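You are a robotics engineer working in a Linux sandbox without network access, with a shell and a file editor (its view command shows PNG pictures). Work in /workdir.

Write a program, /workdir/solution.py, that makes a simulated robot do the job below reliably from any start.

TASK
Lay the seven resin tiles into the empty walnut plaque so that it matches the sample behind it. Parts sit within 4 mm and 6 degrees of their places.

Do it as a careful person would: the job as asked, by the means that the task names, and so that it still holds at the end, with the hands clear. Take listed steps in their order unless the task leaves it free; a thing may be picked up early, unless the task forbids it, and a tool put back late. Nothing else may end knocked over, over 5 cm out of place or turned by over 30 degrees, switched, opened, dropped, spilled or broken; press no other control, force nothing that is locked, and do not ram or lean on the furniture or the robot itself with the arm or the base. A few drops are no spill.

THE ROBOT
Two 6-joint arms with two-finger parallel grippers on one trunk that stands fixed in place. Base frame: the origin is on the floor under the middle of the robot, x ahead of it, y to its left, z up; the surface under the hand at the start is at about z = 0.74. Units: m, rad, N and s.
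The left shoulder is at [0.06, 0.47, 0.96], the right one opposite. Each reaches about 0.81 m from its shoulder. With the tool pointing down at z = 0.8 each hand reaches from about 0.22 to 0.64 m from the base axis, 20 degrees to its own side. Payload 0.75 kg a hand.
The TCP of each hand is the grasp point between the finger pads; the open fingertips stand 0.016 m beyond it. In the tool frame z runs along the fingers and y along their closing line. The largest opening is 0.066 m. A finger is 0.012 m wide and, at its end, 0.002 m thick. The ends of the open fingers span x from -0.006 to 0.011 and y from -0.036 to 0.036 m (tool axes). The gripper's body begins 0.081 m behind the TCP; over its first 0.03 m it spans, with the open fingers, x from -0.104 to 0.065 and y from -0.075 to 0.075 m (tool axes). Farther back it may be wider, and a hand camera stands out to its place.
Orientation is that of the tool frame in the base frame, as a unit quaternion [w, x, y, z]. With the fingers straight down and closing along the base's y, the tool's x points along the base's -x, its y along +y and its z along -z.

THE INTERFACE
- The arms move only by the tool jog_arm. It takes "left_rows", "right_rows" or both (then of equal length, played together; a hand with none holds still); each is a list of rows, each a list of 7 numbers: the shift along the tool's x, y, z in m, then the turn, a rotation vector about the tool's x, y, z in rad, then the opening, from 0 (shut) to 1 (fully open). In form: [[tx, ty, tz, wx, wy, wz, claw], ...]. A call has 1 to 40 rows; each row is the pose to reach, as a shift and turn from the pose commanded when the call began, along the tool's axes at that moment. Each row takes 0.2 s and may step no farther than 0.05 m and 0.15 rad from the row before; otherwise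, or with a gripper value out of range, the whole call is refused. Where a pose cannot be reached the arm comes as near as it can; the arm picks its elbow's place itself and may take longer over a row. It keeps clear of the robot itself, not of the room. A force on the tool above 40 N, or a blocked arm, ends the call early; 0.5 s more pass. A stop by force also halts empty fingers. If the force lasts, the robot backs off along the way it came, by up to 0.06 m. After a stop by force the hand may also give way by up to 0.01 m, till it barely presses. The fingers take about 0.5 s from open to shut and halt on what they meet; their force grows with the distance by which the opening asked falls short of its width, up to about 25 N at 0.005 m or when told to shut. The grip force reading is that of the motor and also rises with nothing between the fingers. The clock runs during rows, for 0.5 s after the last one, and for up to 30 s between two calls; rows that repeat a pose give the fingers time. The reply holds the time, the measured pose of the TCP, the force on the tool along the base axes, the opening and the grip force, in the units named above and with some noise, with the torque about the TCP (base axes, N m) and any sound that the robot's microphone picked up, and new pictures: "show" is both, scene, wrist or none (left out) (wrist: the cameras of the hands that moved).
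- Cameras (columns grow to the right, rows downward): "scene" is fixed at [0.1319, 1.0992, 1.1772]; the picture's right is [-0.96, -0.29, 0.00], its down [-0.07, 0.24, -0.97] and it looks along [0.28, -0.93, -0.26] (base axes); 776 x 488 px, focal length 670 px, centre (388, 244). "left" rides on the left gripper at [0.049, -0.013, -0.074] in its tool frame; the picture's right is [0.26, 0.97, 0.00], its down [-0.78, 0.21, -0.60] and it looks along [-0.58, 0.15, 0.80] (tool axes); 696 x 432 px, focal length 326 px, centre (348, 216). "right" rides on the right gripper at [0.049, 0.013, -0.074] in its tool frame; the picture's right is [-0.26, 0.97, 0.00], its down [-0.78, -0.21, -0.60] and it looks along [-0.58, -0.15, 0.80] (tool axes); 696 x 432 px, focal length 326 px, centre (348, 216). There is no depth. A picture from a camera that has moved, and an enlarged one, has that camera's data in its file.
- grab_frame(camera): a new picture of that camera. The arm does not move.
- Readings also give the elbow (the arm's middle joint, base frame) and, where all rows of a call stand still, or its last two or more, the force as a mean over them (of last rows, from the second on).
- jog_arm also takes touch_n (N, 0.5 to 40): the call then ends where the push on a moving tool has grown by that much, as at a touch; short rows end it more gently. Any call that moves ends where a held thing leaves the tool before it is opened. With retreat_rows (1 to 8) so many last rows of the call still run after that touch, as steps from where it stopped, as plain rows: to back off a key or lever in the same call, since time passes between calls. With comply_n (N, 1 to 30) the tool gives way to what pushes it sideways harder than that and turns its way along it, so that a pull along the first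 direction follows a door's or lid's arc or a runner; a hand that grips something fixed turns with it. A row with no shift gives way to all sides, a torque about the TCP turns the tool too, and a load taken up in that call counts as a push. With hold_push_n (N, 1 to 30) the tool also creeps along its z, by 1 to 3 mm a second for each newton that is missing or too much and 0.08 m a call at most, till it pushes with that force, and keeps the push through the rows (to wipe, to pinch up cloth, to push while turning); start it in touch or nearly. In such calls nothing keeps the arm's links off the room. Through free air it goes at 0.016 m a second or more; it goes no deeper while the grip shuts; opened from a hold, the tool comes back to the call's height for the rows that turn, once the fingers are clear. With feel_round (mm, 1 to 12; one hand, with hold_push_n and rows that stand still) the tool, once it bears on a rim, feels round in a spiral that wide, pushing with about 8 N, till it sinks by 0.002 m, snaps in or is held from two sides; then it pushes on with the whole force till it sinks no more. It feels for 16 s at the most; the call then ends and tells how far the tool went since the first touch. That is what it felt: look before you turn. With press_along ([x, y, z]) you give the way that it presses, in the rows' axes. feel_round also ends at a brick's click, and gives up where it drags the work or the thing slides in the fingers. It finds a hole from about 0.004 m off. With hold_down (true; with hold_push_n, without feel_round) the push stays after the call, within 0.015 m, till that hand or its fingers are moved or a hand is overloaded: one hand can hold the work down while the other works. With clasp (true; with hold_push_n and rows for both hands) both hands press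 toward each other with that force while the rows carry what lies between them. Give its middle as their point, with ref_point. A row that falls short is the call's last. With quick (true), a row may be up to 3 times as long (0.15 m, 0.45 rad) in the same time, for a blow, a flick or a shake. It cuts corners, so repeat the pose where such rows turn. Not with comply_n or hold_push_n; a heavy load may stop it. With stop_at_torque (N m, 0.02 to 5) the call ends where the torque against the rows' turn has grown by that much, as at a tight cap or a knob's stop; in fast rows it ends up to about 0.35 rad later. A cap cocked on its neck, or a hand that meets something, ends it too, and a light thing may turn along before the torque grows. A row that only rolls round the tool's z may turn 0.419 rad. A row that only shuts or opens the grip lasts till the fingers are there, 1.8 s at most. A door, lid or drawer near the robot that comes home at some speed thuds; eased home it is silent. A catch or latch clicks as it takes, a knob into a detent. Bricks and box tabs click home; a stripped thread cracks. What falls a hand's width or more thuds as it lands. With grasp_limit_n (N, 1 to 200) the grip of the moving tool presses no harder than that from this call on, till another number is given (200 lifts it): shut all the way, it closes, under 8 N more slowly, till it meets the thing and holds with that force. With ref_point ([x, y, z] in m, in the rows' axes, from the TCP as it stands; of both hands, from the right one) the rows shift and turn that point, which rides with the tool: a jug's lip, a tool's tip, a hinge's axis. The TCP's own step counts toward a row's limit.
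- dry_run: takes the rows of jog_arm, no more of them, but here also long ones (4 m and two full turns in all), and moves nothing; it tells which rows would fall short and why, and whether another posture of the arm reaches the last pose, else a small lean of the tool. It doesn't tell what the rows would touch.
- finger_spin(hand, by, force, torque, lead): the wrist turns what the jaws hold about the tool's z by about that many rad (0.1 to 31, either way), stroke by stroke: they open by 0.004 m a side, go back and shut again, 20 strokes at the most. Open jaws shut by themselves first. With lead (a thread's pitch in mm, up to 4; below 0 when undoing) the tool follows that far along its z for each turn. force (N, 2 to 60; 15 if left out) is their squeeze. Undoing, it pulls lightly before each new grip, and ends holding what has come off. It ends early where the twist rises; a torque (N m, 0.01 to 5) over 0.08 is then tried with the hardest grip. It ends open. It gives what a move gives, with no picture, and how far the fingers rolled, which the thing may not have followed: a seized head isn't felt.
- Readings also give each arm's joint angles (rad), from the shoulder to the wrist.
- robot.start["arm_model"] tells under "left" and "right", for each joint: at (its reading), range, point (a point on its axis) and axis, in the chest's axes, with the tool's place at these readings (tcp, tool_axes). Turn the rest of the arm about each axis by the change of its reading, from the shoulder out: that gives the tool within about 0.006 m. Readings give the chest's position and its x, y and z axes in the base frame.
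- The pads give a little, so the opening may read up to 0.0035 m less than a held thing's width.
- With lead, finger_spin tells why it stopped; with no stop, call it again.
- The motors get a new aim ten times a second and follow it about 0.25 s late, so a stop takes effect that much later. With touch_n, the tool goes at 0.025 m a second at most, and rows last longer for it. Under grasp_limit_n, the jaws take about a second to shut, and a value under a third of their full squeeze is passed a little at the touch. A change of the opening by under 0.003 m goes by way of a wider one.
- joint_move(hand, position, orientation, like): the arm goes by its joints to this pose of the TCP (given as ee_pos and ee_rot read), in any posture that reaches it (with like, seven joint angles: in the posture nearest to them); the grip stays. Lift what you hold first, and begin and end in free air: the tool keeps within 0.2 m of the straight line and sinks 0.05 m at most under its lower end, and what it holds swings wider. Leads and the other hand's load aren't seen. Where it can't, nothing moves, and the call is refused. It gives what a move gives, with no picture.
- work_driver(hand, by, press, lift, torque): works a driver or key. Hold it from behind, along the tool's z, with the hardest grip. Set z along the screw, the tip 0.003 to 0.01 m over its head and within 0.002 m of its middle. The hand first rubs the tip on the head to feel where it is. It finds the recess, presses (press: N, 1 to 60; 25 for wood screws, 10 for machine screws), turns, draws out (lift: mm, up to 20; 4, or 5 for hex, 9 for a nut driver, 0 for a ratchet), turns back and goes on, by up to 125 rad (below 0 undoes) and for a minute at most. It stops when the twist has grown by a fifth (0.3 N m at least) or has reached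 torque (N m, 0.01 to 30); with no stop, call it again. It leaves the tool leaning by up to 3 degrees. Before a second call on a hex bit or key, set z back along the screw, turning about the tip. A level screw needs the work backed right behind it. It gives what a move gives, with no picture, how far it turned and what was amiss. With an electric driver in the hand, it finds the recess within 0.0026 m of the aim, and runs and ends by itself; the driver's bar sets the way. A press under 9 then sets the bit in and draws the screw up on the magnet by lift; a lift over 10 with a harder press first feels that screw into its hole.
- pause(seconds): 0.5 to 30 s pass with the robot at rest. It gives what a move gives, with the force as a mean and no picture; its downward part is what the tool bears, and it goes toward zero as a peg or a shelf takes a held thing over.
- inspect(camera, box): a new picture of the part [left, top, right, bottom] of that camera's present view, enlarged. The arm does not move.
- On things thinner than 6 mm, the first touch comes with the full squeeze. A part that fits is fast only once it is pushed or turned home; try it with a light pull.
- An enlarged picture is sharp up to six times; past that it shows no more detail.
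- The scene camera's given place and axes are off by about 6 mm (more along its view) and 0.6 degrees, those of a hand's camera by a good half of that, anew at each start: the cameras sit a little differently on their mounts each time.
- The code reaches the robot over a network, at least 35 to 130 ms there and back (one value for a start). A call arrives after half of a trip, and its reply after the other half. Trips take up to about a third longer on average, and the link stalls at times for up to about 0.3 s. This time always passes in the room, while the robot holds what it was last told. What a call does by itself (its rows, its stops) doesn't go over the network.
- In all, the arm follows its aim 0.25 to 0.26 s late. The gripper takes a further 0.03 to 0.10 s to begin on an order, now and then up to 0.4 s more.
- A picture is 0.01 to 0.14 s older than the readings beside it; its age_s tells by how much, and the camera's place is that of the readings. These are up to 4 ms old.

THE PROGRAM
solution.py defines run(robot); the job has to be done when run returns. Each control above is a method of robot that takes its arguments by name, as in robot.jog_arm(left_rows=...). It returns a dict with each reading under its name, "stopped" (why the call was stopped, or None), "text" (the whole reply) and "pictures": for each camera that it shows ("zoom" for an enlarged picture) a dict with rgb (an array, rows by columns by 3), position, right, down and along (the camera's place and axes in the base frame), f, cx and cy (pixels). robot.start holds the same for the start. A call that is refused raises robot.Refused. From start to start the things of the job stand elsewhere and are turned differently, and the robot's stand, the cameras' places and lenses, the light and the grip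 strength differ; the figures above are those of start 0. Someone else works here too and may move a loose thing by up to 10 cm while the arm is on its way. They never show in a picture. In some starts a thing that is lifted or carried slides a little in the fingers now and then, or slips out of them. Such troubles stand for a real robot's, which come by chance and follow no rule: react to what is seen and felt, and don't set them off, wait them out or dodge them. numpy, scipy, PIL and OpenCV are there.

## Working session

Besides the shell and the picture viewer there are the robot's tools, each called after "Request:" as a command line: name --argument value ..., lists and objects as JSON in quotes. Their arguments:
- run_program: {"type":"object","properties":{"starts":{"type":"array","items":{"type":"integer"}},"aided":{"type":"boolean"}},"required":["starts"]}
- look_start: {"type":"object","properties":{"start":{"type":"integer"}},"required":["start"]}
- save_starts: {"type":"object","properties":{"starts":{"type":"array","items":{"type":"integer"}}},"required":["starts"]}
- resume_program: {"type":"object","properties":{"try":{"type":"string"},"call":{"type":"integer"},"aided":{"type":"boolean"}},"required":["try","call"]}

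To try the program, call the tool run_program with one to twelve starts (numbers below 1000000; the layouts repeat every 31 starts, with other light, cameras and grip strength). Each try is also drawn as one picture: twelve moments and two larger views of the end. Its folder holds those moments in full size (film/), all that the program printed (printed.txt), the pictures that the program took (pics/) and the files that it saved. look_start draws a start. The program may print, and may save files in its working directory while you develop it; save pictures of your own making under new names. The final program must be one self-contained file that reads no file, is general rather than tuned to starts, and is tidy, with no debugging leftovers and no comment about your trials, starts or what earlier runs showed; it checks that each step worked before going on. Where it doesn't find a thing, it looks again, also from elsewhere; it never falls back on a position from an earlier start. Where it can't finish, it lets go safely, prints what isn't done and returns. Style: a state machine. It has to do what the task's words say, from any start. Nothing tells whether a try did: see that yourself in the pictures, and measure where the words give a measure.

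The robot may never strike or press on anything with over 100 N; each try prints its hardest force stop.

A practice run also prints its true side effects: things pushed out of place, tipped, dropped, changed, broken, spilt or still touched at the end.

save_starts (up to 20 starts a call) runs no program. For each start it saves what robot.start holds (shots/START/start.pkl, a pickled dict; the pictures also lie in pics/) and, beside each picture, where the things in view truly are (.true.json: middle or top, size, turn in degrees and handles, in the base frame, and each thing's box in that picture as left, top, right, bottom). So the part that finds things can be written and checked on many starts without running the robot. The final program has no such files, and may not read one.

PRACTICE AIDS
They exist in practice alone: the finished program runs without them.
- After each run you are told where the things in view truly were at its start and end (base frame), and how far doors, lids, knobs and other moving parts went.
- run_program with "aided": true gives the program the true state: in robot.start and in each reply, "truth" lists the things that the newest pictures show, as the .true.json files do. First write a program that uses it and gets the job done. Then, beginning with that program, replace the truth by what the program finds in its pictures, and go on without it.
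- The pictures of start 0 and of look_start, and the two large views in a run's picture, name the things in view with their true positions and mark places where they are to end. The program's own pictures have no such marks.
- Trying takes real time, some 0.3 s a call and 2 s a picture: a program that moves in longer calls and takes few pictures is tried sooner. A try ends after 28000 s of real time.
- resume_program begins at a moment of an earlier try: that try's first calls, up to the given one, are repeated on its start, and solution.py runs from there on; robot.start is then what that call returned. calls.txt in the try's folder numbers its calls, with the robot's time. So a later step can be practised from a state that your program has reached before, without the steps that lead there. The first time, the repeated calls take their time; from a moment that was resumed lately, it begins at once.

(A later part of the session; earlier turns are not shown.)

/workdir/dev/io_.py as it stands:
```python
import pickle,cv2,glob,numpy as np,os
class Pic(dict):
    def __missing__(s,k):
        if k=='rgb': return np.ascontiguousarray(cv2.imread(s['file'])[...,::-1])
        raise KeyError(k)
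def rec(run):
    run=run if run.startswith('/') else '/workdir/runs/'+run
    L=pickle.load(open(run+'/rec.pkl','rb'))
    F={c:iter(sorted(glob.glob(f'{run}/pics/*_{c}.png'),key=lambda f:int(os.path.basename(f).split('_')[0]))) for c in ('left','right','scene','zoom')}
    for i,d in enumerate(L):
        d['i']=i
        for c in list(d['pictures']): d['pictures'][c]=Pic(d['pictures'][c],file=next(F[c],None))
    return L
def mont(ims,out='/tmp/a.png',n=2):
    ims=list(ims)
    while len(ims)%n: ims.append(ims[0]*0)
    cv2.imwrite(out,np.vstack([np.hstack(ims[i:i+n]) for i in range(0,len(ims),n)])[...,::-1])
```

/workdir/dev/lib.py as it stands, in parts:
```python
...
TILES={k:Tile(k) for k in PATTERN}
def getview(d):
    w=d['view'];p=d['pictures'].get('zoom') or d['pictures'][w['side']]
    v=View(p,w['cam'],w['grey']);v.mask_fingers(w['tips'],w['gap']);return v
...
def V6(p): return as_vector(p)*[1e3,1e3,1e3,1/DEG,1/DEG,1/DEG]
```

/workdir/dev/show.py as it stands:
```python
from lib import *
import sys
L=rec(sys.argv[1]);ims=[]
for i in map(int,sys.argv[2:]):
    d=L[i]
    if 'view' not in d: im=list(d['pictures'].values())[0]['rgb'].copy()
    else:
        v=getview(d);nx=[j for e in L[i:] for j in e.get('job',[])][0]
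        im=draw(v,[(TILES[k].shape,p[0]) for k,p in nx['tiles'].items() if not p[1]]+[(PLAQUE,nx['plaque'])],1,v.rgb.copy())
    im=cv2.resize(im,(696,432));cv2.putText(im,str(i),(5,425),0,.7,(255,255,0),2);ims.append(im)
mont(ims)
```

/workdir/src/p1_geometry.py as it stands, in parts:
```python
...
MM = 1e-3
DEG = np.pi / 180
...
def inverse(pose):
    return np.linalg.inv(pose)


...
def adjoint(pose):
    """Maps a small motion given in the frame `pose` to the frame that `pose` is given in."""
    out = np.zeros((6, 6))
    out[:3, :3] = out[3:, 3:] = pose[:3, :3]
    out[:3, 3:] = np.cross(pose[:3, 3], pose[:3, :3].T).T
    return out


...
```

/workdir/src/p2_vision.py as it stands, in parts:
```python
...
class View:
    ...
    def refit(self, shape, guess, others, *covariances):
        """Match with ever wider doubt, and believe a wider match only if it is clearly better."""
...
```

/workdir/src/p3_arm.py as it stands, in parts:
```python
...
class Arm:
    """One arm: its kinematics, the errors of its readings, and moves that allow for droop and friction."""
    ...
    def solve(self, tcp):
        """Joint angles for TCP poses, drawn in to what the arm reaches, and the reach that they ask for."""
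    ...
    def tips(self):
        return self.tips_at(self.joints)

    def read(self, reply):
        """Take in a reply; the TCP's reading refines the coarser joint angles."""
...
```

```bash
cd /workdir/dev; cat > w1.py <<'E'
from lib import *
from types import SimpleNamespace as NS
import sys
L=rec(sys.argv[1]);sd=sys.argv[2];a=Arm(NS(start=L[0]),sd)
for i in map(int,sys.argv[3:]):
    d=L[i];a.read(d)
    print(i,d['call'],'tips',a.tips[:3,3]*1e3,'q',a.joints,'reach',round(a.solve(a.tcp)[1]*1e3),'F',d[sd+'_ft_force'],'T',d[sd+'_torque'],bool(d['stopped']))
E
python w1.py 014_start16 right $(seq 110 124) $(seq 237 243); grep -n "force" ../runs/014_start16/printed.txt | tail -3 | cut -c1-200;  sed -n 90,200p ../runs/014_start16/out.txt | cut -c1-190
```

```text
110 jog_arm tips [ 447.09 -205.11  778.85] q [ 0.83  0.52  1.98 -1.17  0.55 -1.04] reach 381 F [4.1, 4.3, -8.3] T [0.21, 0.01, 0.04] False
111 jog_arm tips [ 478.9  -149.02  821.27] q [ 0.83  1.15  0.51 -0.46  1.85 -0.81] reach 599 F [-7.8, -8.6, -1.8] T [0.05, 0.08, -0.18] True
112 jog_arm tips [ 485.67 -143.42  852.74] q [ 0.83  1.12  0.47 -0.48  1.87 -0.83] reach 600 F [0.5, 0.1, -4.0] T [0.19, -0.04, -0.04] False
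113 joint_move tips [ 484.1  -144.78  843.99] q [ 0.84  1.12  0.49 -0.47  1.85 -0.83] reach 599 F [-2.2, -3.2, 1.0] T [-0.1, -0.04, 0.04] False
114 jog_arm tips [ 461.35 -160.38  849.46] q [ 0.79  1.13  0.45 -0.34  2.01 -0.53] reach 601 F [11.4, 11.5, -4.3] T [0.13, -0.04, -0.04] True
115 jog_arm tips [ 461.64 -159.6   879.29] q [ 0.79  1.09  0.43 -0.35  2.04 -0.54] reach 602 F [-3.4, -3.5, -4.8] T [0.13, -0.06, -0.08] False
116 joint_move tips [ 459.82 -162.35  864.09] q [ 0.79  1.09  0.47 -0.34  2.01 -0.54] reach 600 F [12.3, 12.9, 0.0] T [-0.13, 0.07, 0.1] False
117 jog_arm tips [ 440.11 -159.5   836.48] q [ 0.69  1.14  0.46 -0.02  2.04  0.05] reach 600 F [17.2, 14.1, -2.6] T [0.0, 0.08, -0.11] True
118 jog_arm tips [ 449.89 -151.65  872.66] q [ 0.69  1.07  0.43 -0.03  2.04  0.04] reach 602 F [-11.2, -9.1, -6.7] T [1.84, -2.15, -0.02] False
119 joint_move tips [ 447.87 -153.59  860.16] q [ 0.69  1.09  0.45 -0.03  2.03  0.04] reach 601 F [9.9, 9.3, 0.6] T [-0.1, 0.02, 0.03] False
120 jog_arm tips [494.59 -54.01 854.83] q [0.54 1.13 0.48 0.65 1.59 1.47] reach 600 F [-6.5, -3.5, 0.2] T [0.11, 0.05, -0.23] True
121 jog_arm tips [497.12 -50.98 883.61] q [0.54 1.09 0.45 0.66 1.6  1.48] reach 601 F [15.8, 9.3, -2.2] T [-0.01, 0.01, 0.04] False
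122 joint_move tips [494.87 -52.81 869.65] q [0.54 1.11 0.46 0.65 1.6  1.48] reach 601 F [9.6, 6.2, 1.2] T [0.01, 0.21, -0.02] False
123 jog_arm tips [560.36  27.62 808.52] q [0.68 1.03 0.87 0.58 0.64 2.34] reach 571 F [-0.9, -0.2, 2.6] T [-0.09, 0.14, 0.03] False
124 jog_arm tips [563.53  30.26 798.85] q [0.69 1.06 0.85 0.57 0.62 2.35] reach 574 F [-13.7, -11.4, 3.1] T [0.01, -0.06, 0.03] False
237 jog_arm tips [ 499.97 -384.32  774.72] q [ 0.3   0.61  1.64 -0.26  0.95 -1.08] reach 456 F [1.4, 0.8, -5.9] T [0.02, -0.17, -0.01] False
238 jog_arm tips [ 527.31 -240.56  809.24] q [0.4  1.04 0.68 0.14 1.71 0.25] reach 588 F [-19.1, -9.3, 0.4] T [0.02, -0.11, 0.16] False
239 jog_arm tips [ 537.37 -206.04  828.52] q [0.4  1.12 0.48 0.26 1.78 0.6 ] reach 600 F [-19.2, -7.9, -1.4] T [0.07, -0.06, -0.14] True
240 jog_arm tips [ 542.2  -203.43  853.98] q [0.4  1.08 0.46 0.26 1.8  0.6 ] reach 601 F [10.2, 4.1, -3.9] T [0.03, -0.18, 0.06] False
241 joint_move tips [ 539.95 -204.76  845.04] q [0.4  1.1  0.46 0.26 1.8  0.6 ] reach 601 F [-12.3, -5.2, -0.3] T [0.01, -0.13, 0.0] False
242 jog_arm tips [565.4  -43.78 825.74] q [0.58 0.96 0.87 0.47 0.93 2.18] reach 572 F [18.3, 11.6, -4.2] T [0.02, 0.1, 0.13] False
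243 jog_arm tips [568.02 -14.34 805.72] q [0.66 0.99 0.9  0.33 0.74 2.61] reach 569 F [-14.7, -12.6, 2.2] T [-0.03, 0.09, 0.09] False
2:A move ended early: stopped in row 9 (right hand): the force on the tool passed its limit at 40 N (the readings are from after the stop); the commanded pose is now the measured one
3:A move ended early: stopped in row 16 (right hand): the force on the tool passed its limit at 40 N (the readings are from after the stop); the commanded pose is now the measured one
5:A move ended early: stopped in row 5 (right hand): the force on the tool passed its limit at 40 N (the readings are from after the stop); the commanded pose is now the measured one
#233-232 527s plan>approach == purple right FINAL c5.2 h62 l30 w26.4 room 1.7 seated False
#233-233 530s approach>grasp at 494.8 -373.0 747.2 3.6 19.7 -152.2 tilt 15
#234-236 536s grasp>lift gap 26.0 held -0.4 -0.8 0.9 0.1 0.3 0.2
#237-237 538s lift>carry gap 26.0 held -0.7 -0.3 0.7 0.2 0.1 0.4
A move ended early: stopped in row 5 (right hand): the force on the tool passed its limit at 40 N (the readings are from after the stop); the commanded pose is now the measured one
#240-241 546s recover>carry
#242-243 552s carry>insert gap 25.9 held -0.2 -0.7 0.2 0.4 0.1 0.9
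#244-256 582s insert>slide rel 1.7 1.5 0.8 -1.5 0.8 0.4
#257-260 590s slide>release off 1.6 -0.1 1.1 0.4 -0.5 0.2
#261-262 592s release>withdraw
#263-264 598s withdraw>inspect
#265-271 0s inspect>plan bl(0.1,2.6,0.2) or(0.9,-0.2,-0.0) te(0.6,2.9,0.4) gr(3.5,-0.1,0.7) pi(0.7,1.1,-0.1) pu(3.3,1.6,0.2)
#272-271 0s plan>approach == green right FINAL c3.9 h12 l24 w43.2 room 0.9 seated True
#272-273 617s approach>grasp at 566.7 -48.7 761.9 0.0 -0.0 -2.0 tilt 0
#274-277 624s grasp>slide gap 42.3 held 0.6 0.1 0.2 0.2 -0.0 -0.3
#278-279 628s slide>release off 0.3 -0.2 0.0 -0.0 0.1 0.5
#280-281 630s release>withdraw
#282-283 635s withdraw>inspect
#284-290 0s inspect>plan bl(-0.4,0.6,0.2) or(-0.0,-0.8,0.1) te(1.1,0.8,0.2) gr(0.2,0.8,1.9) pi(-0.7,-0.3,-0.3) pu(-0.4,1.2,0.4)
#291-290 0s plan>approach == purple right FINAL c4.2 h62 l36 w26.4 room 0.6 seated True
#291-292 655s approach>grasp at 571.9 8.9 761.8 -0.0 -0.0 -2.0 tilt 0
#293-298 665s grasp>slide gap 26.0 held -1.0 -1.8 -1.6 -0.5 0.2 0.3
#299-300 669s slide>release off 1.0 1.7 -0.2 0.0 0.1 0.3
#301-302 670s release>withdraw
#303-304 676s withdraw>inspect
#305-311 0s inspect>plan bl(-0.7,0.5,0.2) or(1.1,0.1,0.0) te(0.0,0.8,0.2) gr(-1.2,-1.0,0.1) pi(0.1,1.6,0.0) pu(0.5,1.3,-0.5)
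#312-311 0s plan>approach == pink right FINAL c4.6 h10 l18 w52.6 room 1.2 seated True
#312-313 695s approach>grasp at 499.4 4.2 761.9 0.0 -0.0 -2.5 tilt 0
#314-316 701s grasp>slide gap 52.1 held 0.2 0.0 -0.1 -0.1 0.1 -0.0
#317-319 706s slide>release off -1.1 0.5 -0.3 0.0 -0.2 -0.0
#320-321 708s release>withdraw
#322-323 714s withdraw>inspect
#324-330 0s inspect>plan bl(-0.7,0.9,-0.0) or(-1.0,-0.7,-0.1) te(0.9,0.9,0.2) gr(-1.4,-1.2,0.1) pi(-0.9,1.0,-0.1) pu(0.2,1.0,-0.6)
#331-330 0s plan>approach == purple right FINAL c4.2 h62 l36 w26.4 room 1.9 seated True
#331-332 734s approach>grasp at 572.6 8.5 761.8 -0.0 -0.0 -2.5 tilt 0
#333-335 739s grasp>slide gap 25.8 held 0.0 0.0 -0.8 0.0 0.0 0.1
#336-338 745s slide>release off 1.2 -0.4 -0.3 -0.1 0.2 0.0
#339-340 747s release>withdraw
#341-342 752s withdraw>inspect
#343-349 0s inspect>plan bl(0.0,1.0,-0.0) or(0.5,0.4,0.0) te(-0.2,0.7,0.3) gr(-1.3,-1.1,-0.0) pi(0.8,2.5,-0.1) pu(1.1,-0.3,-0.0)
#350-349 0s plan>approach == pink right FINAL c4.6 h10 l18 w52.6 room 1.2 seated True
#350-351 771s approach>grasp at 499.6 5.6 762.0 0.0 -0.0 -2.4 tilt 0
#352-358 783s grasp>slide gap 52.0 held 1.4 0.3 1.9 0.2 -0.2 -0.1
#359-360 786s slide>release off -0.9 -0.0 1.2 0.0 -0.4 -0.1
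#361-362 788s release>withdraw
#363-364 794s withdraw>inspect
#365-371 0s inspect>plan bl(-0.5,0.9,-0.2) or(-0.7,-1.1,-0.0) te(0.9,1.0,0.3) gr(-1.4,-1.1,-0.0) pi(-1.0,-0.6,-0.1) pu(0.9,-0.4,-0.1)
#372-371 0s plan>approach == white left FINAL c6.5 h118 l-24 w32.2 room 1.8 seated False
#372-375 816s approach>grasp at 607.2 308.0 750.1 -1.0 -0.1 37.6 tilt 1
#376-380 824s grasp>lift gap 31.9 held 0.0 -0.1 0.1 0.0 0.2 0.0
#381-381 826s lift>carry gap 31.9 held -0.1 0.3 0.4 0.5 0.1 -0.0
#382-383 831s carry>insert gap 31.9 held 0.5 -0.7 0.1 4.6 1.9 -0.8
#384-391 847s insert>slide rel -0.5 -0.5 1.2 -0.2 0.3 0.4
#392-393 851s slide>release off 0.5 -0.1 1.2 0.1 -0.3 -0.5
#394-395 853s release>withdraw
#396-397 858s withdraw>inspect
#398-405 0s inspect>plan bl(-1.1,1.3,-0.0) or(-0.7,-1.0,0.1) te(1.4,1.2,0.3) gr(-0.3,-1.0,0.1) pi(-0.8,-0.8,-0.6) pu(1.3,-1.3,0.2) wh(0.4,-0.7,-1.2)
#406-405 0s plan>finish
All seven tiles are in place.
#406-407 880s finish>None
```

```bash
cd /workdir/dev; grep -n "" ../runs/014_start8/out.txt | sed -n 62,215p | cut -c1-170
```

```text
62:#168-169 411s withdraw>inspect
63:#170-176 0s inspect>plan bl(1.8,1.3,0.2) or(-1.0,-1.0,0.0) te(1.1,0.9,-0.0) gr(UP 3.9,-1.1,2.1,0.7,-7.9,1.5)
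64:#177-176 0s plan>approach == green right FINAL c3.5 h12 l6 w43.2 room 2.7 seated False
65:#177-179 433s approach>grasp at 574.2 -165.9 764.4 0.7 -7.9 2.2 tilt 8
66:#180-182 439s grasp>lift gap 42.4 held 0.4 0.1 0.8 -0.1 -0.0 -0.0
67:#183-183 441s lift>carry gap 42.4 held 0.2 0.1 1.5 -0.3 0.0 -0.2
68:#184-184 444s carry>insert gap 42.4 held 0.7 -0.3 2.0 -0.4 -0.2 0.3
69:#185-188 451s insert>slide rel -0.7 -0.3 1.1 -0.0 0.1 -0.0
70:#189-190 456s slide>release off 1.3 -1.4 0.6 0.1 0.0 0.3
71:#191-192 458s release>withdraw
72:#193-194 463s withdraw>inspect
73:#195-201 0s inspect>plan bl(1.9,1.4,0.2) or(-0.9,-1.1,-0.0) te(0.8,1.6,-0.1) gr(1.1,-0.9,-0.0)
74:#202-201 0s plan>approach == pink left stop c8.8 h-170 l-0 w52.6 room 2.0 seated False
75:#202-203 484s approach>grasp at 488.7 197.6 749.0 -0.0 0.0 -74.2 tilt 0
76:#204-206 491s grasp>lift gap 52.0 held -0.7 -0.1 -0.4 -0.3 -0.0 0.0
77:#207-207 493s lift>carry gap 52.0 held -0.8 -0.1 0.4 -0.3 0.1 0.0
78:#208-208 497s carry>put_down gap 52.0 held -0.9 -0.1 0.6 -0.4 0.0 -0.1
79:#209-211 503s put_down>release rel 0.8 -0.4 0.5 -0.1 -0.2 -0.1
80:#212-213 505s release>withdraw
81:#214-215 511s withdraw>plan
82:#216-215 511s plan>approach == pink right FINAL c4.4 h-62 l-0 w34.7 room 2.0 seated False
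83:#216-219 522s approach>grasp at 350.1 27.1 739.7 0.2 -0.1 -29.7 tilt 0
84:#220-225 533s grasp>lift gap 34.6 held -0.6 1.1 -0.5 0.4 0.1 -0.1
85:#226-226 536s lift>carry gap 34.6 held 0.5 -0.1 0.4 0.6 0.0 -0.3
86:#227-227 539s carry>insert gap 34.6 held 0.6 -0.3 1.0 0.0 0.1 -0.5
87:#228-230 546s insert>slide rel 0.1 -0.2 0.7 0.0 -0.0 0.2
88:#231-232 550s slide>release off -1.1 -0.6 1.1 0.1 -0.3 0.0
89:#233-234 552s release>withdraw
90:#235-236 558s withdraw>inspect
91:#237-244 0s inspect>plan bl(1.0,0.8,0.2) or(-0.8,-0.2,-0.0) te(1.0,0.9,0.0) gr(1.0,-0.8,0.0) pi(-1.0,-0.2,-0.1)
92:#245-244 0s plan>approach == purple right FINAL c5.7 h12 l12 w36.2 room 1.9 seated False
93:#245-246 579s approach>grasp at 612.1 -506.5 741.0 -0.1 0.1 112.8 tilt 0
94:#247-249 585s grasp>lift gap 35.5 held -0.1 -0.0 -1.0 -0.0 0.0 0.2
95:#250-250 587s lift>carry gap 35.5 held -0.2 -0.0 -1.0 0.0 -0.3 0.7
96:#251-253 598s carry>insert gap 35.5 held 0.2 -3.0 3.3 -0.4 -0.3 0.7
97:#254-270 644s insert>release rel 2.3 -0.7 2.6 0.1 -0.5 0.2
98:#271-272 646s release>withdraw
99:#273-274 652s withdraw>inspect
100:#275-281 0s inspect>plan bl(1.9,1.1,0.3) or(-0.8,0.4,-0.1) te(1.1,1.3,0.1) gr(0.7,-1.0,0.2) pi(-0.1,-0.9,-1.2) pu(0.7,1.3,-0.1)
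101:#282-281 0s plan>approach == white left stop c6.2 h-118 l6 w32.2 room 1.3 seated False
102:#282-284 675s approach>plan at 593.4 192.6 749.9 -0.3 0.3 -77.1 tilt 0
103:#285-284 675s plan>approach == white left stop c6.6 h-0 l12 w33.8 room 1.3 seated False
104:#285-285 677s approach>plan at 594.5 191.9 750.2 0.2 0.4 40.9 tilt 0
105:#286-285 677s plan>approach == white left stop c6.2 h-118 l12 w32.2 room 1.3 seated False
106:#286-286 679s approach>grasp at 594.8 192.1 750.2 0.1 0.4 40.9 tilt 0
107:#287-290 687s grasp>lift gap 31.7 held 0.4 0.7 -1.3 0.3 0.1 -0.1
108:#291-291 689s lift>carry gap 31.7 held 0.5 0.6 -1.2 0.3 0.1 -0.2
109:#292-293 694s carry>put_down gap 31.7 held 0.7 0.7 -1.4 0.3 -0.0 -0.7
110:#294-296 700s put_down>release rel 0.5 -0.3 0.5 -0.1 0.3 0.2
111:#297-298 702s release>withdraw
112:#299-300 708s withdraw>plan
113:#301-300 708s plan>approach == white right FINAL c3.1 h62 l6 w32.2 room 1.3 seated False
114:#301-304 720s approach>grasp at 350.8 -43.6 740.1 -0.2 0.4 15.6 tilt 0
115:#305-307 725s grasp>lift gap 31.7 held -0.5 -0.9 -1.3 -0.3 0.2 -0.1
116:#308-309 730s lift>release gap 31.7 held -0.5 -0.9 -1.3 -0.3 0.2 -0.1
117:#310-311 732s release>withdraw
118:#312-313 738s withdraw>plan
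119:#314-313 738s plan>approach == white right FINAL c3.1 h62 l6 w32.2 room 1.3 seated False
120:#314-314 740s approach>grasp at 352.2 -42.7 740.5 0.2 0.1 15.4 tilt 0
121:#315-317 747s grasp>lift gap 32.0 held 0.5 0.9 -0.4 0.0 -0.2 -0.1
122:#318-319 751s lift>release gap 32.0 held 0.5 0.9 -0.4 0.0 -0.2 -0.1
123:#320-321 753s release>withdraw
124:#322-323 759s withdraw>plan
125:#324-323 759s plan>approach == white right FINAL c3.1 h62 l6 w32.2 room 1.3 seated False
126:#324-324 762s approach>grasp at 351.4 -43.0 740.2 0.1 0.2 15.3 tilt 0
127:#325-329 771s grasp>lift gap 31.6 held 0.4 0.7 0.4 0.2 -0.0 -0.2
128:#330-331 775s lift>release gap 31.6 held 0.4 0.7 0.4 0.2 -0.0 -0.2
129:#332-333 778s release>withdraw
130:#334-335 783s withdraw>plan
131:#336-335 783s plan>approach == white right FINAL c3.1 h62 l6 w32.2 room 1.3 seated False
132:#336-336 786s approach>grasp at 352.8 -40.9 739.8 0.0 0.1 14.9 tilt 0
133:#337-340 795s grasp>lift gap 32.0 held -0.2 -0.3 -0.8 -0.1 -0.1 -0.1
134:#341-342 799s lift>release gap 32.0 held -0.2 -0.3 -0.8 -0.1 -0.1 -0.1
135:#343-344 801s release>withdraw
136:#345-346 807s withdraw>plan
137:#347-346 807s plan>approach == white right FINAL c3.1 h62 l6 w32.2 room 1.3 seated False
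138:#347-347 810s approach>grasp at 351.8 -41.6 741.4 -0.2 0.3 14.9 tilt 0
139:#348-350 816s grasp>lift gap 31.5 held -0.1 -0.2 0.0 -0.1 0.2 0.1
140:#351-352 821s lift>release gap 31.5 held -0.1 -0.2 0.0 -0.1 0.2 0.1
141:#353-354 823s release>withdraw
142:#355-356 829s withdraw>plan
143:#357-356 829s plan>approach == white right FINAL c3.1 h62 l6 w32.2 room 1.3 seated False
144:#357-357 832s approach>grasp at 351.6 -41.8 740.7 -0.1 0.6 14.5 tilt 1
145:#358-360 837s grasp>lift gap 31.9 held -0.4 -0.8 -0.2 -0.4 0.3 0.1
146:#361-362 842s lift>release gap 31.9 held -0.4 -0.8 -0.2 -0.4 0.3 0.1
147:#363-364 844s release>withdraw
148:#365-366 850s withdraw>plan
149:#367-366 850s plan>approach == white right FINAL c3.1 h62 l6 w32.2 room 1.3 seated False
150:#367-367 853s approach>grasp at 351.7 -42.5 739.8 -0.5 0.9 14.6 tilt 1
151:#368-371 860s grasp>lift gap 31.6 held 0.6 1.2 -0.3 0.2 -0.3 -0.0
152:#372-373 865s lift>release gap 31.6 held 0.6 1.2 -0.3 0.2 -0.3 -0.0
153:#374-375 867s release>withdraw
154:#376-377 873s withdraw>plan
155:#378-377 873s plan>approach == white right FINAL c3.1 h62 l6 w32.2 room 1.3 seated False
156:#378-378 875s approach>grasp at 351.0 -41.1 740.5 -0.2 1.0 14.6 tilt 1
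157:#379-381 881s grasp>lift gap 31.6 held -0.4 -0.7 -0.4 -0.2 0.1 0.2
158:#382-383 886s lift>release gap 31.6 held -0.4 -0.7 -0.4 -0.2 0.1 0.2
159:#384-385 887s release>withdraw
160:#386-387 893s withdraw>plan
161:#388-387 893s plan>approach == white right FINAL c3.1 h62 l6 w32.2 room 1.3 seated False
162:#388-388 896s approach>grasp at 351.9 -42.0 741.1 -0.7 1.0 15.1 tilt 1
163:#389-392 904s grasp>lift gap 31.9 held 0.1 0.2 -0.5 0.0 0.1 0.1
164:#393-394 909s lift>release gap 31.9 held 0.1 0.2 -0.5 0.0 0.1 0.1
165:#395-396 911s release>withdraw
166:#397-398 917s withdraw>plan
167:#399-398 917s plan>approach == white right FINAL c3.1 h62 l6 w32.2 room 1.3 seated False
168:#399-399 919s approach>grasp at 351.9 -43.3 740.4 -0.8 1.0 14.9 tilt 1
169:#400-402 926s grasp>lift gap 31.9 held 0.0 0.1 -0.4 0.1 -0.2 -0.2
170:#403-404 930s lift>release gap 31.9 held 0.0 0.1 -0.4 0.1 -0.2 -0.2
171:#405-406 932s release>withdraw
172:#407-408 938s withdraw>plan
173:#409-408 938s plan>approach == white right FINAL c3.1 h62 l6 w32.2 room 1.3 seated False
174:#409-409 940s approach>grasp at 351.5 -43.5 740.1 -0.8 1.1 14.9 tilt 1
175:#410-413 948s grasp>lift gap 32.0 held 0.7 1.3 1.0 0.2 -0.2 -0.0
176:#414-415 952s lift>release gap 31.9 held 0.7 1.3 1.0 0.2 -0.2 -0.0
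177:#416-417 954s release>withdraw
178:#418-419 960s withdraw>plan
179:#420-419 960s plan>approach == white right FINAL c3.1 h62 l6 w32.2 room 1.3 seated False
180:#420-420 963s approach>grasp at 349.5 -44.2 739.9 -0.0 0.1 15.2 tilt 0
181:#421-423 970s grasp>lift gap 31.8 held 0.4 0.8 -0.2 0.1 -0.2 0.3
182:#424-425 974s lift>release gap 31.8 held 0.4 0.8 -0.2 0.1 -0.2 0.3
183:#426-427 976s release>withdraw
184:#428-429 982s withdraw>plan
185:#430-429 982s plan>approach == white right FINAL c3.1 h62 l6 w32.2 room 1.3 seated False
186:#430-430 984s approach>grasp at 349.6 -43.1 740.3 0.0 0.1 15.5 tilt 0
187:#431-433 992s grasp>lift gap 31.6 held 0.3 0.5 -0.8 0.1 -0.1 0.1
188:#434-435 996s lift>release gap 31.6 held 0.3 0.5 -0.8 0.1 -0.1 0.1
189:#436-437 998s release>withdraw
190:#438-439 1004s withdraw>plan
191:#440-439 1004s plan>approach == white right FINAL c3.1 h62 l6 w32.2 room 1.3 seated False
192:#440-440 1007s approach>grasp at 349.2 -44.8 740.5 -0.0 0.6 15.4 tilt 1
193:#441-446 1017s grasp>lift gap 31.8 held 0.4 0.7 -0.2 -0.0 0.2 -0.2
194:#447-448 1022s lift>release gap 31.8 held 0.4 0.7 -0.2 -0.0 0.2 -0.2
195:#449-450 1024s release>withdraw
196:#451-452 1030s withdraw>plan
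197:#453-452 1030s plan>approach == white right FINAL c3.1 h62 l6 w32.2 room 1.3 seated False
198:#453-453 1032s approach>grasp at 349.8 -44.4 740.3 0.2 0.6 15.2 tilt 1
199:#454-457 1040s grasp>lift gap 31.9 held -0.1 -0.2 -0.7 -0.0 0.1 -0.1
200:#458-459 1044s lift>release gap 31.9 held -0.1 -0.2 -0.7 -0.0 0.1 -0.1
201:#460-461 1046s release>withdraw
202:#462-463 1052s withdraw>plan
203:#464-463 1052s plan>approach == white right FINAL c3.1 h62 l6 w32.2 room 1.3 seated False
204:#464-464 1055s approach>grasp at 351.5 -43.7 739.9 0.3 0.4 15.1 tilt 0
205:#465-467 1060s grasp>lift gap 31.7 held 0.2 0.4 1.2 0.0 -0.2 -0.0
206:#468-469 1065s lift>release gap 31.7 held 0.2 0.4 1.2 0.0 -0.2 -0.0
207:#470-471 1067s release>withdraw
208:#472-473 1073s withdraw>plan
209:#474-473 1073s plan>approach == white right FINAL c3.1 h62 l6 w32.2 room 1.3 seated False
210:#474-474 1075s approach>grasp at 351.9 -41.7 741.1 0.5 0.3 15.4 tilt 1
211:#475-477 1081s grasp>lift gap 31.6 held 0.1 0.2 0.3 0.1 -0.1 -0.1
212:#478-479 1086s lift>release gap 31.6 held 0.1 0.2 0.3 0.1 -0.1 -0.1
213:#480-481 1088s release>withdraw
214:#482-483 1094s withdraw>plan
215:#484-483 1094s plan>approach == white right FINAL c3.1 h62 l6 w32.2 room 1.3 seated False
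```

```bash
cd /workdir/dev; python show.py 014_start8 304 308 250 253
```

```text
(no output)
```

View /tmp/a.png

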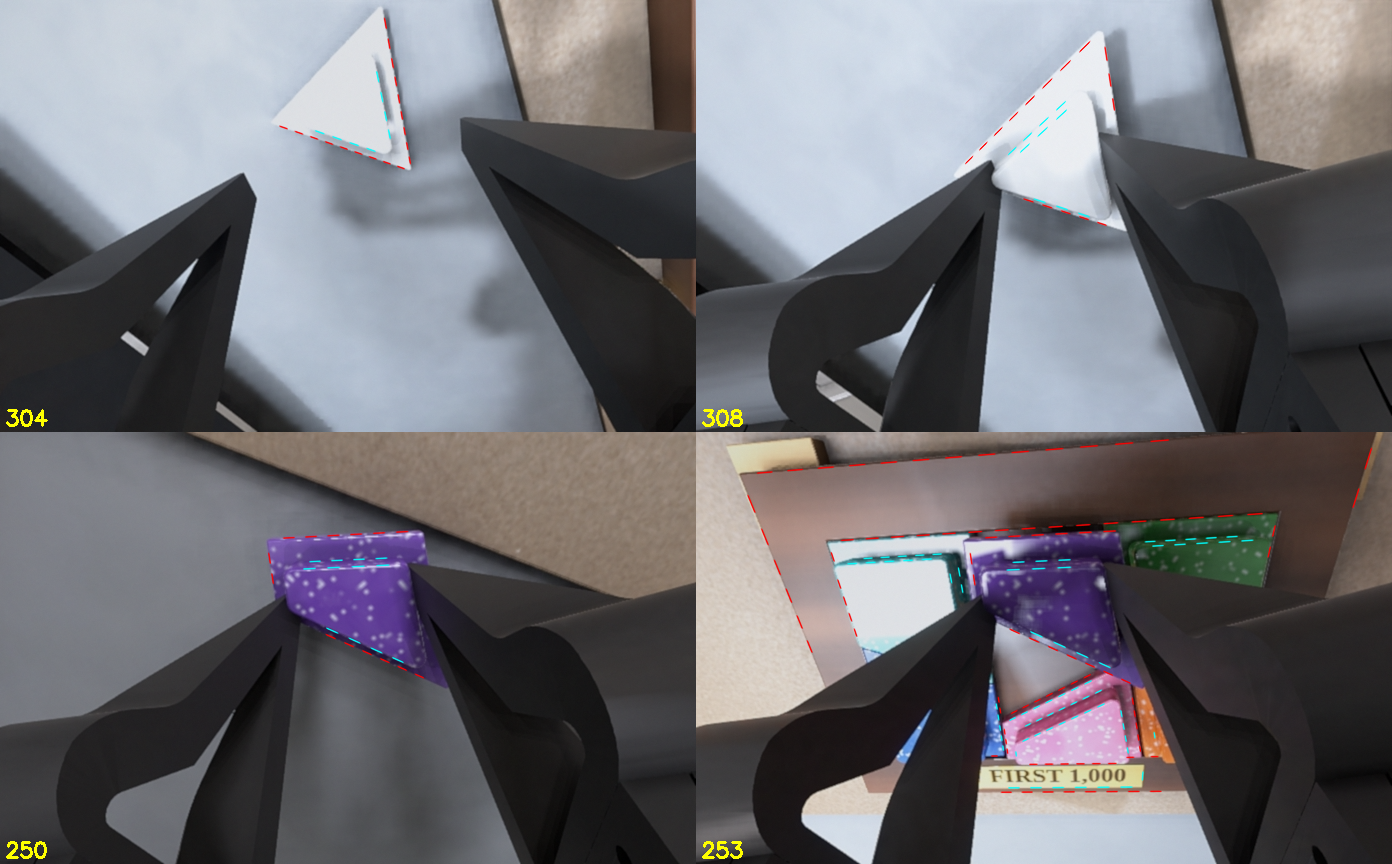

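```bash
cd /workdir/dev; cat > w2.py <<'E'
from lib import *
import sys
def cov(held,v): 
    A=adjoint(inverse(held));return A@np.diag((np.array(v)*[MM,MM,MM,DEG,DEG,DEG])**2)@A.T
TILES['white'].shape.tint=(-.25,0,.9)
for run in sys.argv[1:]:
    L=rec(run);h=None;n=0
    for d in L:
        for j in d.get('job',[]):
            if j['state']=='lift': h=h0=j['held'];n+=1;print();print(run[4:],d['i'],j['tile'][:2],end=' ')
            if j['state'] in('release','recover'): h=None
        if n>12: break
        w=d.get('view')
        if w and w['held'] is not None and h is not None:
            v=getview(d);t=TILES[w['tile']]
            m=v.refit(t.shape,w['tips']@h,(),cov(h,(1,.3,.8,.5,1,1.5)),cov(h,(4,.5,4,1.5,8,6)))
            h=inverse(w['tips'])@m.pose
            print(f'| {m.merit:.2f}',' '.join(f'{x:.1f}' for x in V6(h@inverse(h0))),end='')
E
python w2.py 014_start8 014_start16 014_start13 014_start1 | cut -c1-260
```

```text
start8 36 bl | 0.77 -0.1 -0.1 -0.1 0.3 0.8 0.2| 0.73 -0.1 -0.1 -0.6 0.3 1.4 0.1| 0.77 0.0 -0.1 -0.9 0.3 1.7 0.2
start8 65 or | 0.81 -0.1 0.0 -0.5 0.0 -0.1 -0.0| 0.86 -0.1 0.0 -0.4 0.1 -0.3 -0.0
start8 83 or | 0.76 -0.5 -0.1 0.1 0.1 -0.7 0.1| 0.78 -0.6 -0.1 -0.0 0.2 -0.8 0.3| 0.74 -0.7 -0.1 -0.1 0.3 -0.6 0.3
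start8 108 te | 0.75 -0.0 -0.3 -0.3 -0.1 0.4 -0.2| 0.80 -0.0 -0.2 -0.7 -0.2 0.5 -0.2| 0.79 0.0 -0.2 -0.8 -0.2 0.4 -0.2
start8 136 gr | 0.72 0.9 -0.0 0.3 0.1 1.1 -1.7| 0.75 1.0 -0.1 0.1 0.2 1.4 -1.9| 0.81 1.0 -0.0 0.0 0.3 1.7 -2.0
start8 182 gr | 0.75 -0.1 -0.0 -0.7 -0.1 0.0 0.2| 0.71 -0.1 0.1 -0.9 -0.1 0.3 0.5| 0.69 -0.1 0.2 -1.0 -0.1 0.3 0.3
start8 206 pi | 0.79 0.2 0.0 -0.9 -0.0 -0.0 0.1| 0.78 0.3 0.1 -1.1 0.0 -0.2 0.1
start8 225 pi | 0.69 1.6 -0.3 -0.9 0.2 -0.1 0.3| 0.69 1.8 -0.3 -2.4 -1.2 1.8 0.3| 0.70 1.9 -0.3 -2.5 -1.2 1.9 0.3
start8 249 pu | 0.76 -0.2 -0.0 -0.1 0.0 0.4 -0.5| 0.59 -0.2 0.0 -0.5 -0.1 0.9 -0.4| 0.70 -0.4 0.1 -0.3 0.0 0.9 -0.1| 0.71 -0.5 0.0 -0.4 0.1 0.8 -0.2| 0.66 -0.5 -0.0 -0.3 0.2 0.5 -0.3| 0.72 1.6 -0.4 -1.7 0.5 -1.2 0.1| 0.65 1.1 -0.4 -1.3 0.6 -2.3 -0.0
start8 290 wh | 0.80 0.1 -0.1 0.0 0.0 -0.0 0.1| 0.74 -0.2 -0.2 0.2 0.1 -0.1 0.6
start8 307 wh | 0.59 0.9 -0.0 -0.9 0.1 -0.1 0.0
start8 317 wh | 0.60 -0.5 0.1 -0.7 0.0 -0.6 -0.1
start8 329 wh 
start16 35 bl | 0.81 -0.2 -0.0 -0.5 0.1 -0.6 0.7| 0.81 -1.2 -0.1 -1.2 -0.0 0.9 0.8| 0.85 -1.2 -0.1 -1.4 -0.1 1.4 0.8
start16 63 or | 0.74 -1.9 0.1 0.7 -0.3 3.8 -0.7| 0.74 -1.1 0.1 0.3 -0.3 2.3 -0.5
start16 84 or | 0.75 -0.2 -0.0 0.1 -0.1 0.3 -0.3| 0.68 1.0 0.3 0.4 0.0 0.4 -3.8| 0.73 1.1 0.4 0.3 0.1 0.2 -4.3
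start16 109 te | 0.75 0.1 -0.3 0.3 -0.0 -0.2 0.0
start16 148 gr | 0.80 0.4 0.3 -0.6 -0.1 0.1 0.0| 0.74 0.4 0.4 -0.8 -0.1 -0.0 -0.1
start16 165 gr | 0.79 0.1 -0.1 -0.1 0.1 -0.1 -0.7
start16 180 gr | 0.79 -0.0 -0.1 -0.4 0.2 0.0 -0.8| 0.81 -0.2 -0.1 -0.1 0.2 -0.1 -1.0| 0.80 -0.1 -0.1 0.0 0.3 -0.3 -1.1
start16 207 pi | 0.73 -0.1 0.1 -0.5 0.1 -0.4 0.4| 0.66 0.1 -0.2 -0.9 1.4 1.3 -2.0| 0.67 -0.1 -0.2 -0.7 1.3 1.1 -2.5
start16 236 pu | 0.74 0.1 -0.4 0.3 0.1 0.5 -0.1
start16 380 wh | 0.76 0.1 0.0 -0.6 -0.1 0.9 0.3| 0.72 -1.7 -0.0 0.5 -0.1 3.0 0.6| 0.75 -1.8 -0.0 0.8 -0.1 4.0 0.8| 0.53 -1.0 -0.0 -0.1 -0.2 3.8 1.7
start13 37 bl | 0.84 -0.1 -0.1 -0.3 -0.1 0.7 0.4
start13 59 bl | 0.82 -0.0 -0.2 -0.5 0.4 -1.1 -0.6| 0.82 0.1 -0.3 -0.4 0.4 -1.5 -0.5| 0.84 0.2 -0.3 -0.8 0.5 -2.1 -0.5
start13 89 or | 0.79 0.2 0.2 -0.2 -0.0 0.3 -0.9| 0.81 0.2 0.2 0.0 -0.1 0.3 -1.3
start13 108 or | 0.80 -0.7 -0.2 0.1 0.2 1.0 -0.2| 0.75 -0.5 -0.1 -0.2 0.4 1.2 -0.2| 0.71 -0.4 -0.1 -0.3 0.5 1.2 -0.2
start13 133 te | 0.72 -1.1 -0.5 -0.6 0.1 1.2 -0.0| 0.74 -3.3 -0.4 0.8 -0.1 -1.8 0.1| 0.76 -3.3 -0.5 0.9 -0.1 -2.2 0.1
start13 167 gr | 0.69 -0.1 0.2 -0.2 -0.3 0.4 -0.3| 0.77 0.6 0.1 -0.9 -0.4 0.1 -0.5
start13 203 gr | 0.73 -0.1 -0.2 -0.4 0.1 0.1 0.6| 0.76 -0.0 -0.1 -0.3 0.0 -0.2 0.9| 0.75 -0.1 -0.2 -0.2 0.0 -0.4 1.0
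start13 233 pi 
start13 245 pi | 0.78 0.3 -0.2 -0.5 -0.1 -0.0 -0.2| 0.75 0.1 -0.2 -0.8 0.1 0.5 -0.1| 0.84 0.1 -0.2 -0.9 0.2 0.5 -0.2
start13 278 pu | 0.72 -0.2 -0.1 -0.3 0.1 0.0 0.6| 0.79 -0.2 -0.2 -0.5 0.1 -0.6 1.2| 0.78 -0.2 -0.2 -0.5 0.1 -0.7 1.3
start13 306 wh | 0.64 -0.4 -0.1 0.7 -0.0 0.1 -0.5| 0.61 1.4 -0.1 0.9 0.0 -0.2 -0.4
start13 323 wh | 0.65 -0.2 -0.1 -0.0 -0.0 0.0 0.1| 0.73 -0.4 -0.1 0.1 0.0 -0.0 -0.0| 0.68 -0.4 -0.1 0.3 -0.0 0.0 0.0
start1 35 bl | 0.69 0.2 -0.1 -0.3 0.0 -0.4 -0.1| 0.70 -0.1 -0.3 -0.1 -0.1 -0.2 0.3
start1 54 bl | 0.77 -0.7 0.1 0.2 -0.1 1.1 -0.0| 0.76 -0.3 0.3 -0.1 -0.1 0.9 -0.6| 0.72 -0.2 0.4 -0.1 -0.0 0.2 -0.6
start1 79 or | 0.86 -0.4 -0.0 -0.0 -0.1 0.2 -0.0| 0.74 -0.5 -0.1 0.4 -0.2 -0.6 -0.0| 0.77 -0.3 -0.1 0.3 -0.3 -1.1 -0.0
start1 107 te | 0.76 0.4 -0.0 -1.1 -0.1 -0.2 0.1| 0.81 0.4 -0.1 -1.0 -0.0 -0.6 0.2
start1 125 te | 0.79 -0.0 0.1 -0.5 -0.2 -0.7 0.0| 0.84 0.1 0.0 -0.9 -0.1 -0.4 -0.0| 0.79 0.1 0.1 -1.0 -0.1 -0.5 0.0
start1 151 gr | 0.78 1.0 0.3 -1.0 -0.3 0.2 0.2| 0.76 1.0 0.4 -1.2 -0.5 0.1 0.1
start1 169 gr | 0.56 -1.3 -0.1 0.2 0.3 -0.4 -4.9| 0.79 -2.0 0.0 0.7 1.6 1.7 -5.5| 0.74 -2.0 0.1 0.7 1.8 1.8 -5.4
start1 197 pi | 0.73 0.1 -0.0 -0.5 -0.0 0.3 0.1| 0.64 -0.0 -0.1 -0.5 -0.1 0.2 0.3| 0.76 0.3 -0.1 -0.5 -0.1 -0.4 0.1
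start1 224 pu | 0.73 -0.0 -0.2 0.1 0.0 0.2 0.5| 0.74 -0.4 -0.2 0.4 -0.1 -0.0 0.1
start1 244 pu | 0.64 -0.1 -0.0 -0.3 -0.1 0.6 0.8| 0.69 -0.0 -0.1 -0.6 -0.2 0.9 1.4| 0.69 0.0 -0.1 -0.6 -0.3 1.1 1.4
start1 272 wh | 0.80 0.0 0.0 -0.2 -0.1 0.5 -0.3| 0.75 0.0 0.0 -0.2 -0.1 0.3 -0.1| 0.81 -0.1 -0.0 0.1 -0.1 0.5 -0.2| 0.79 -0.4 0.2 0.1 -0.1 0.5 -0.4
```

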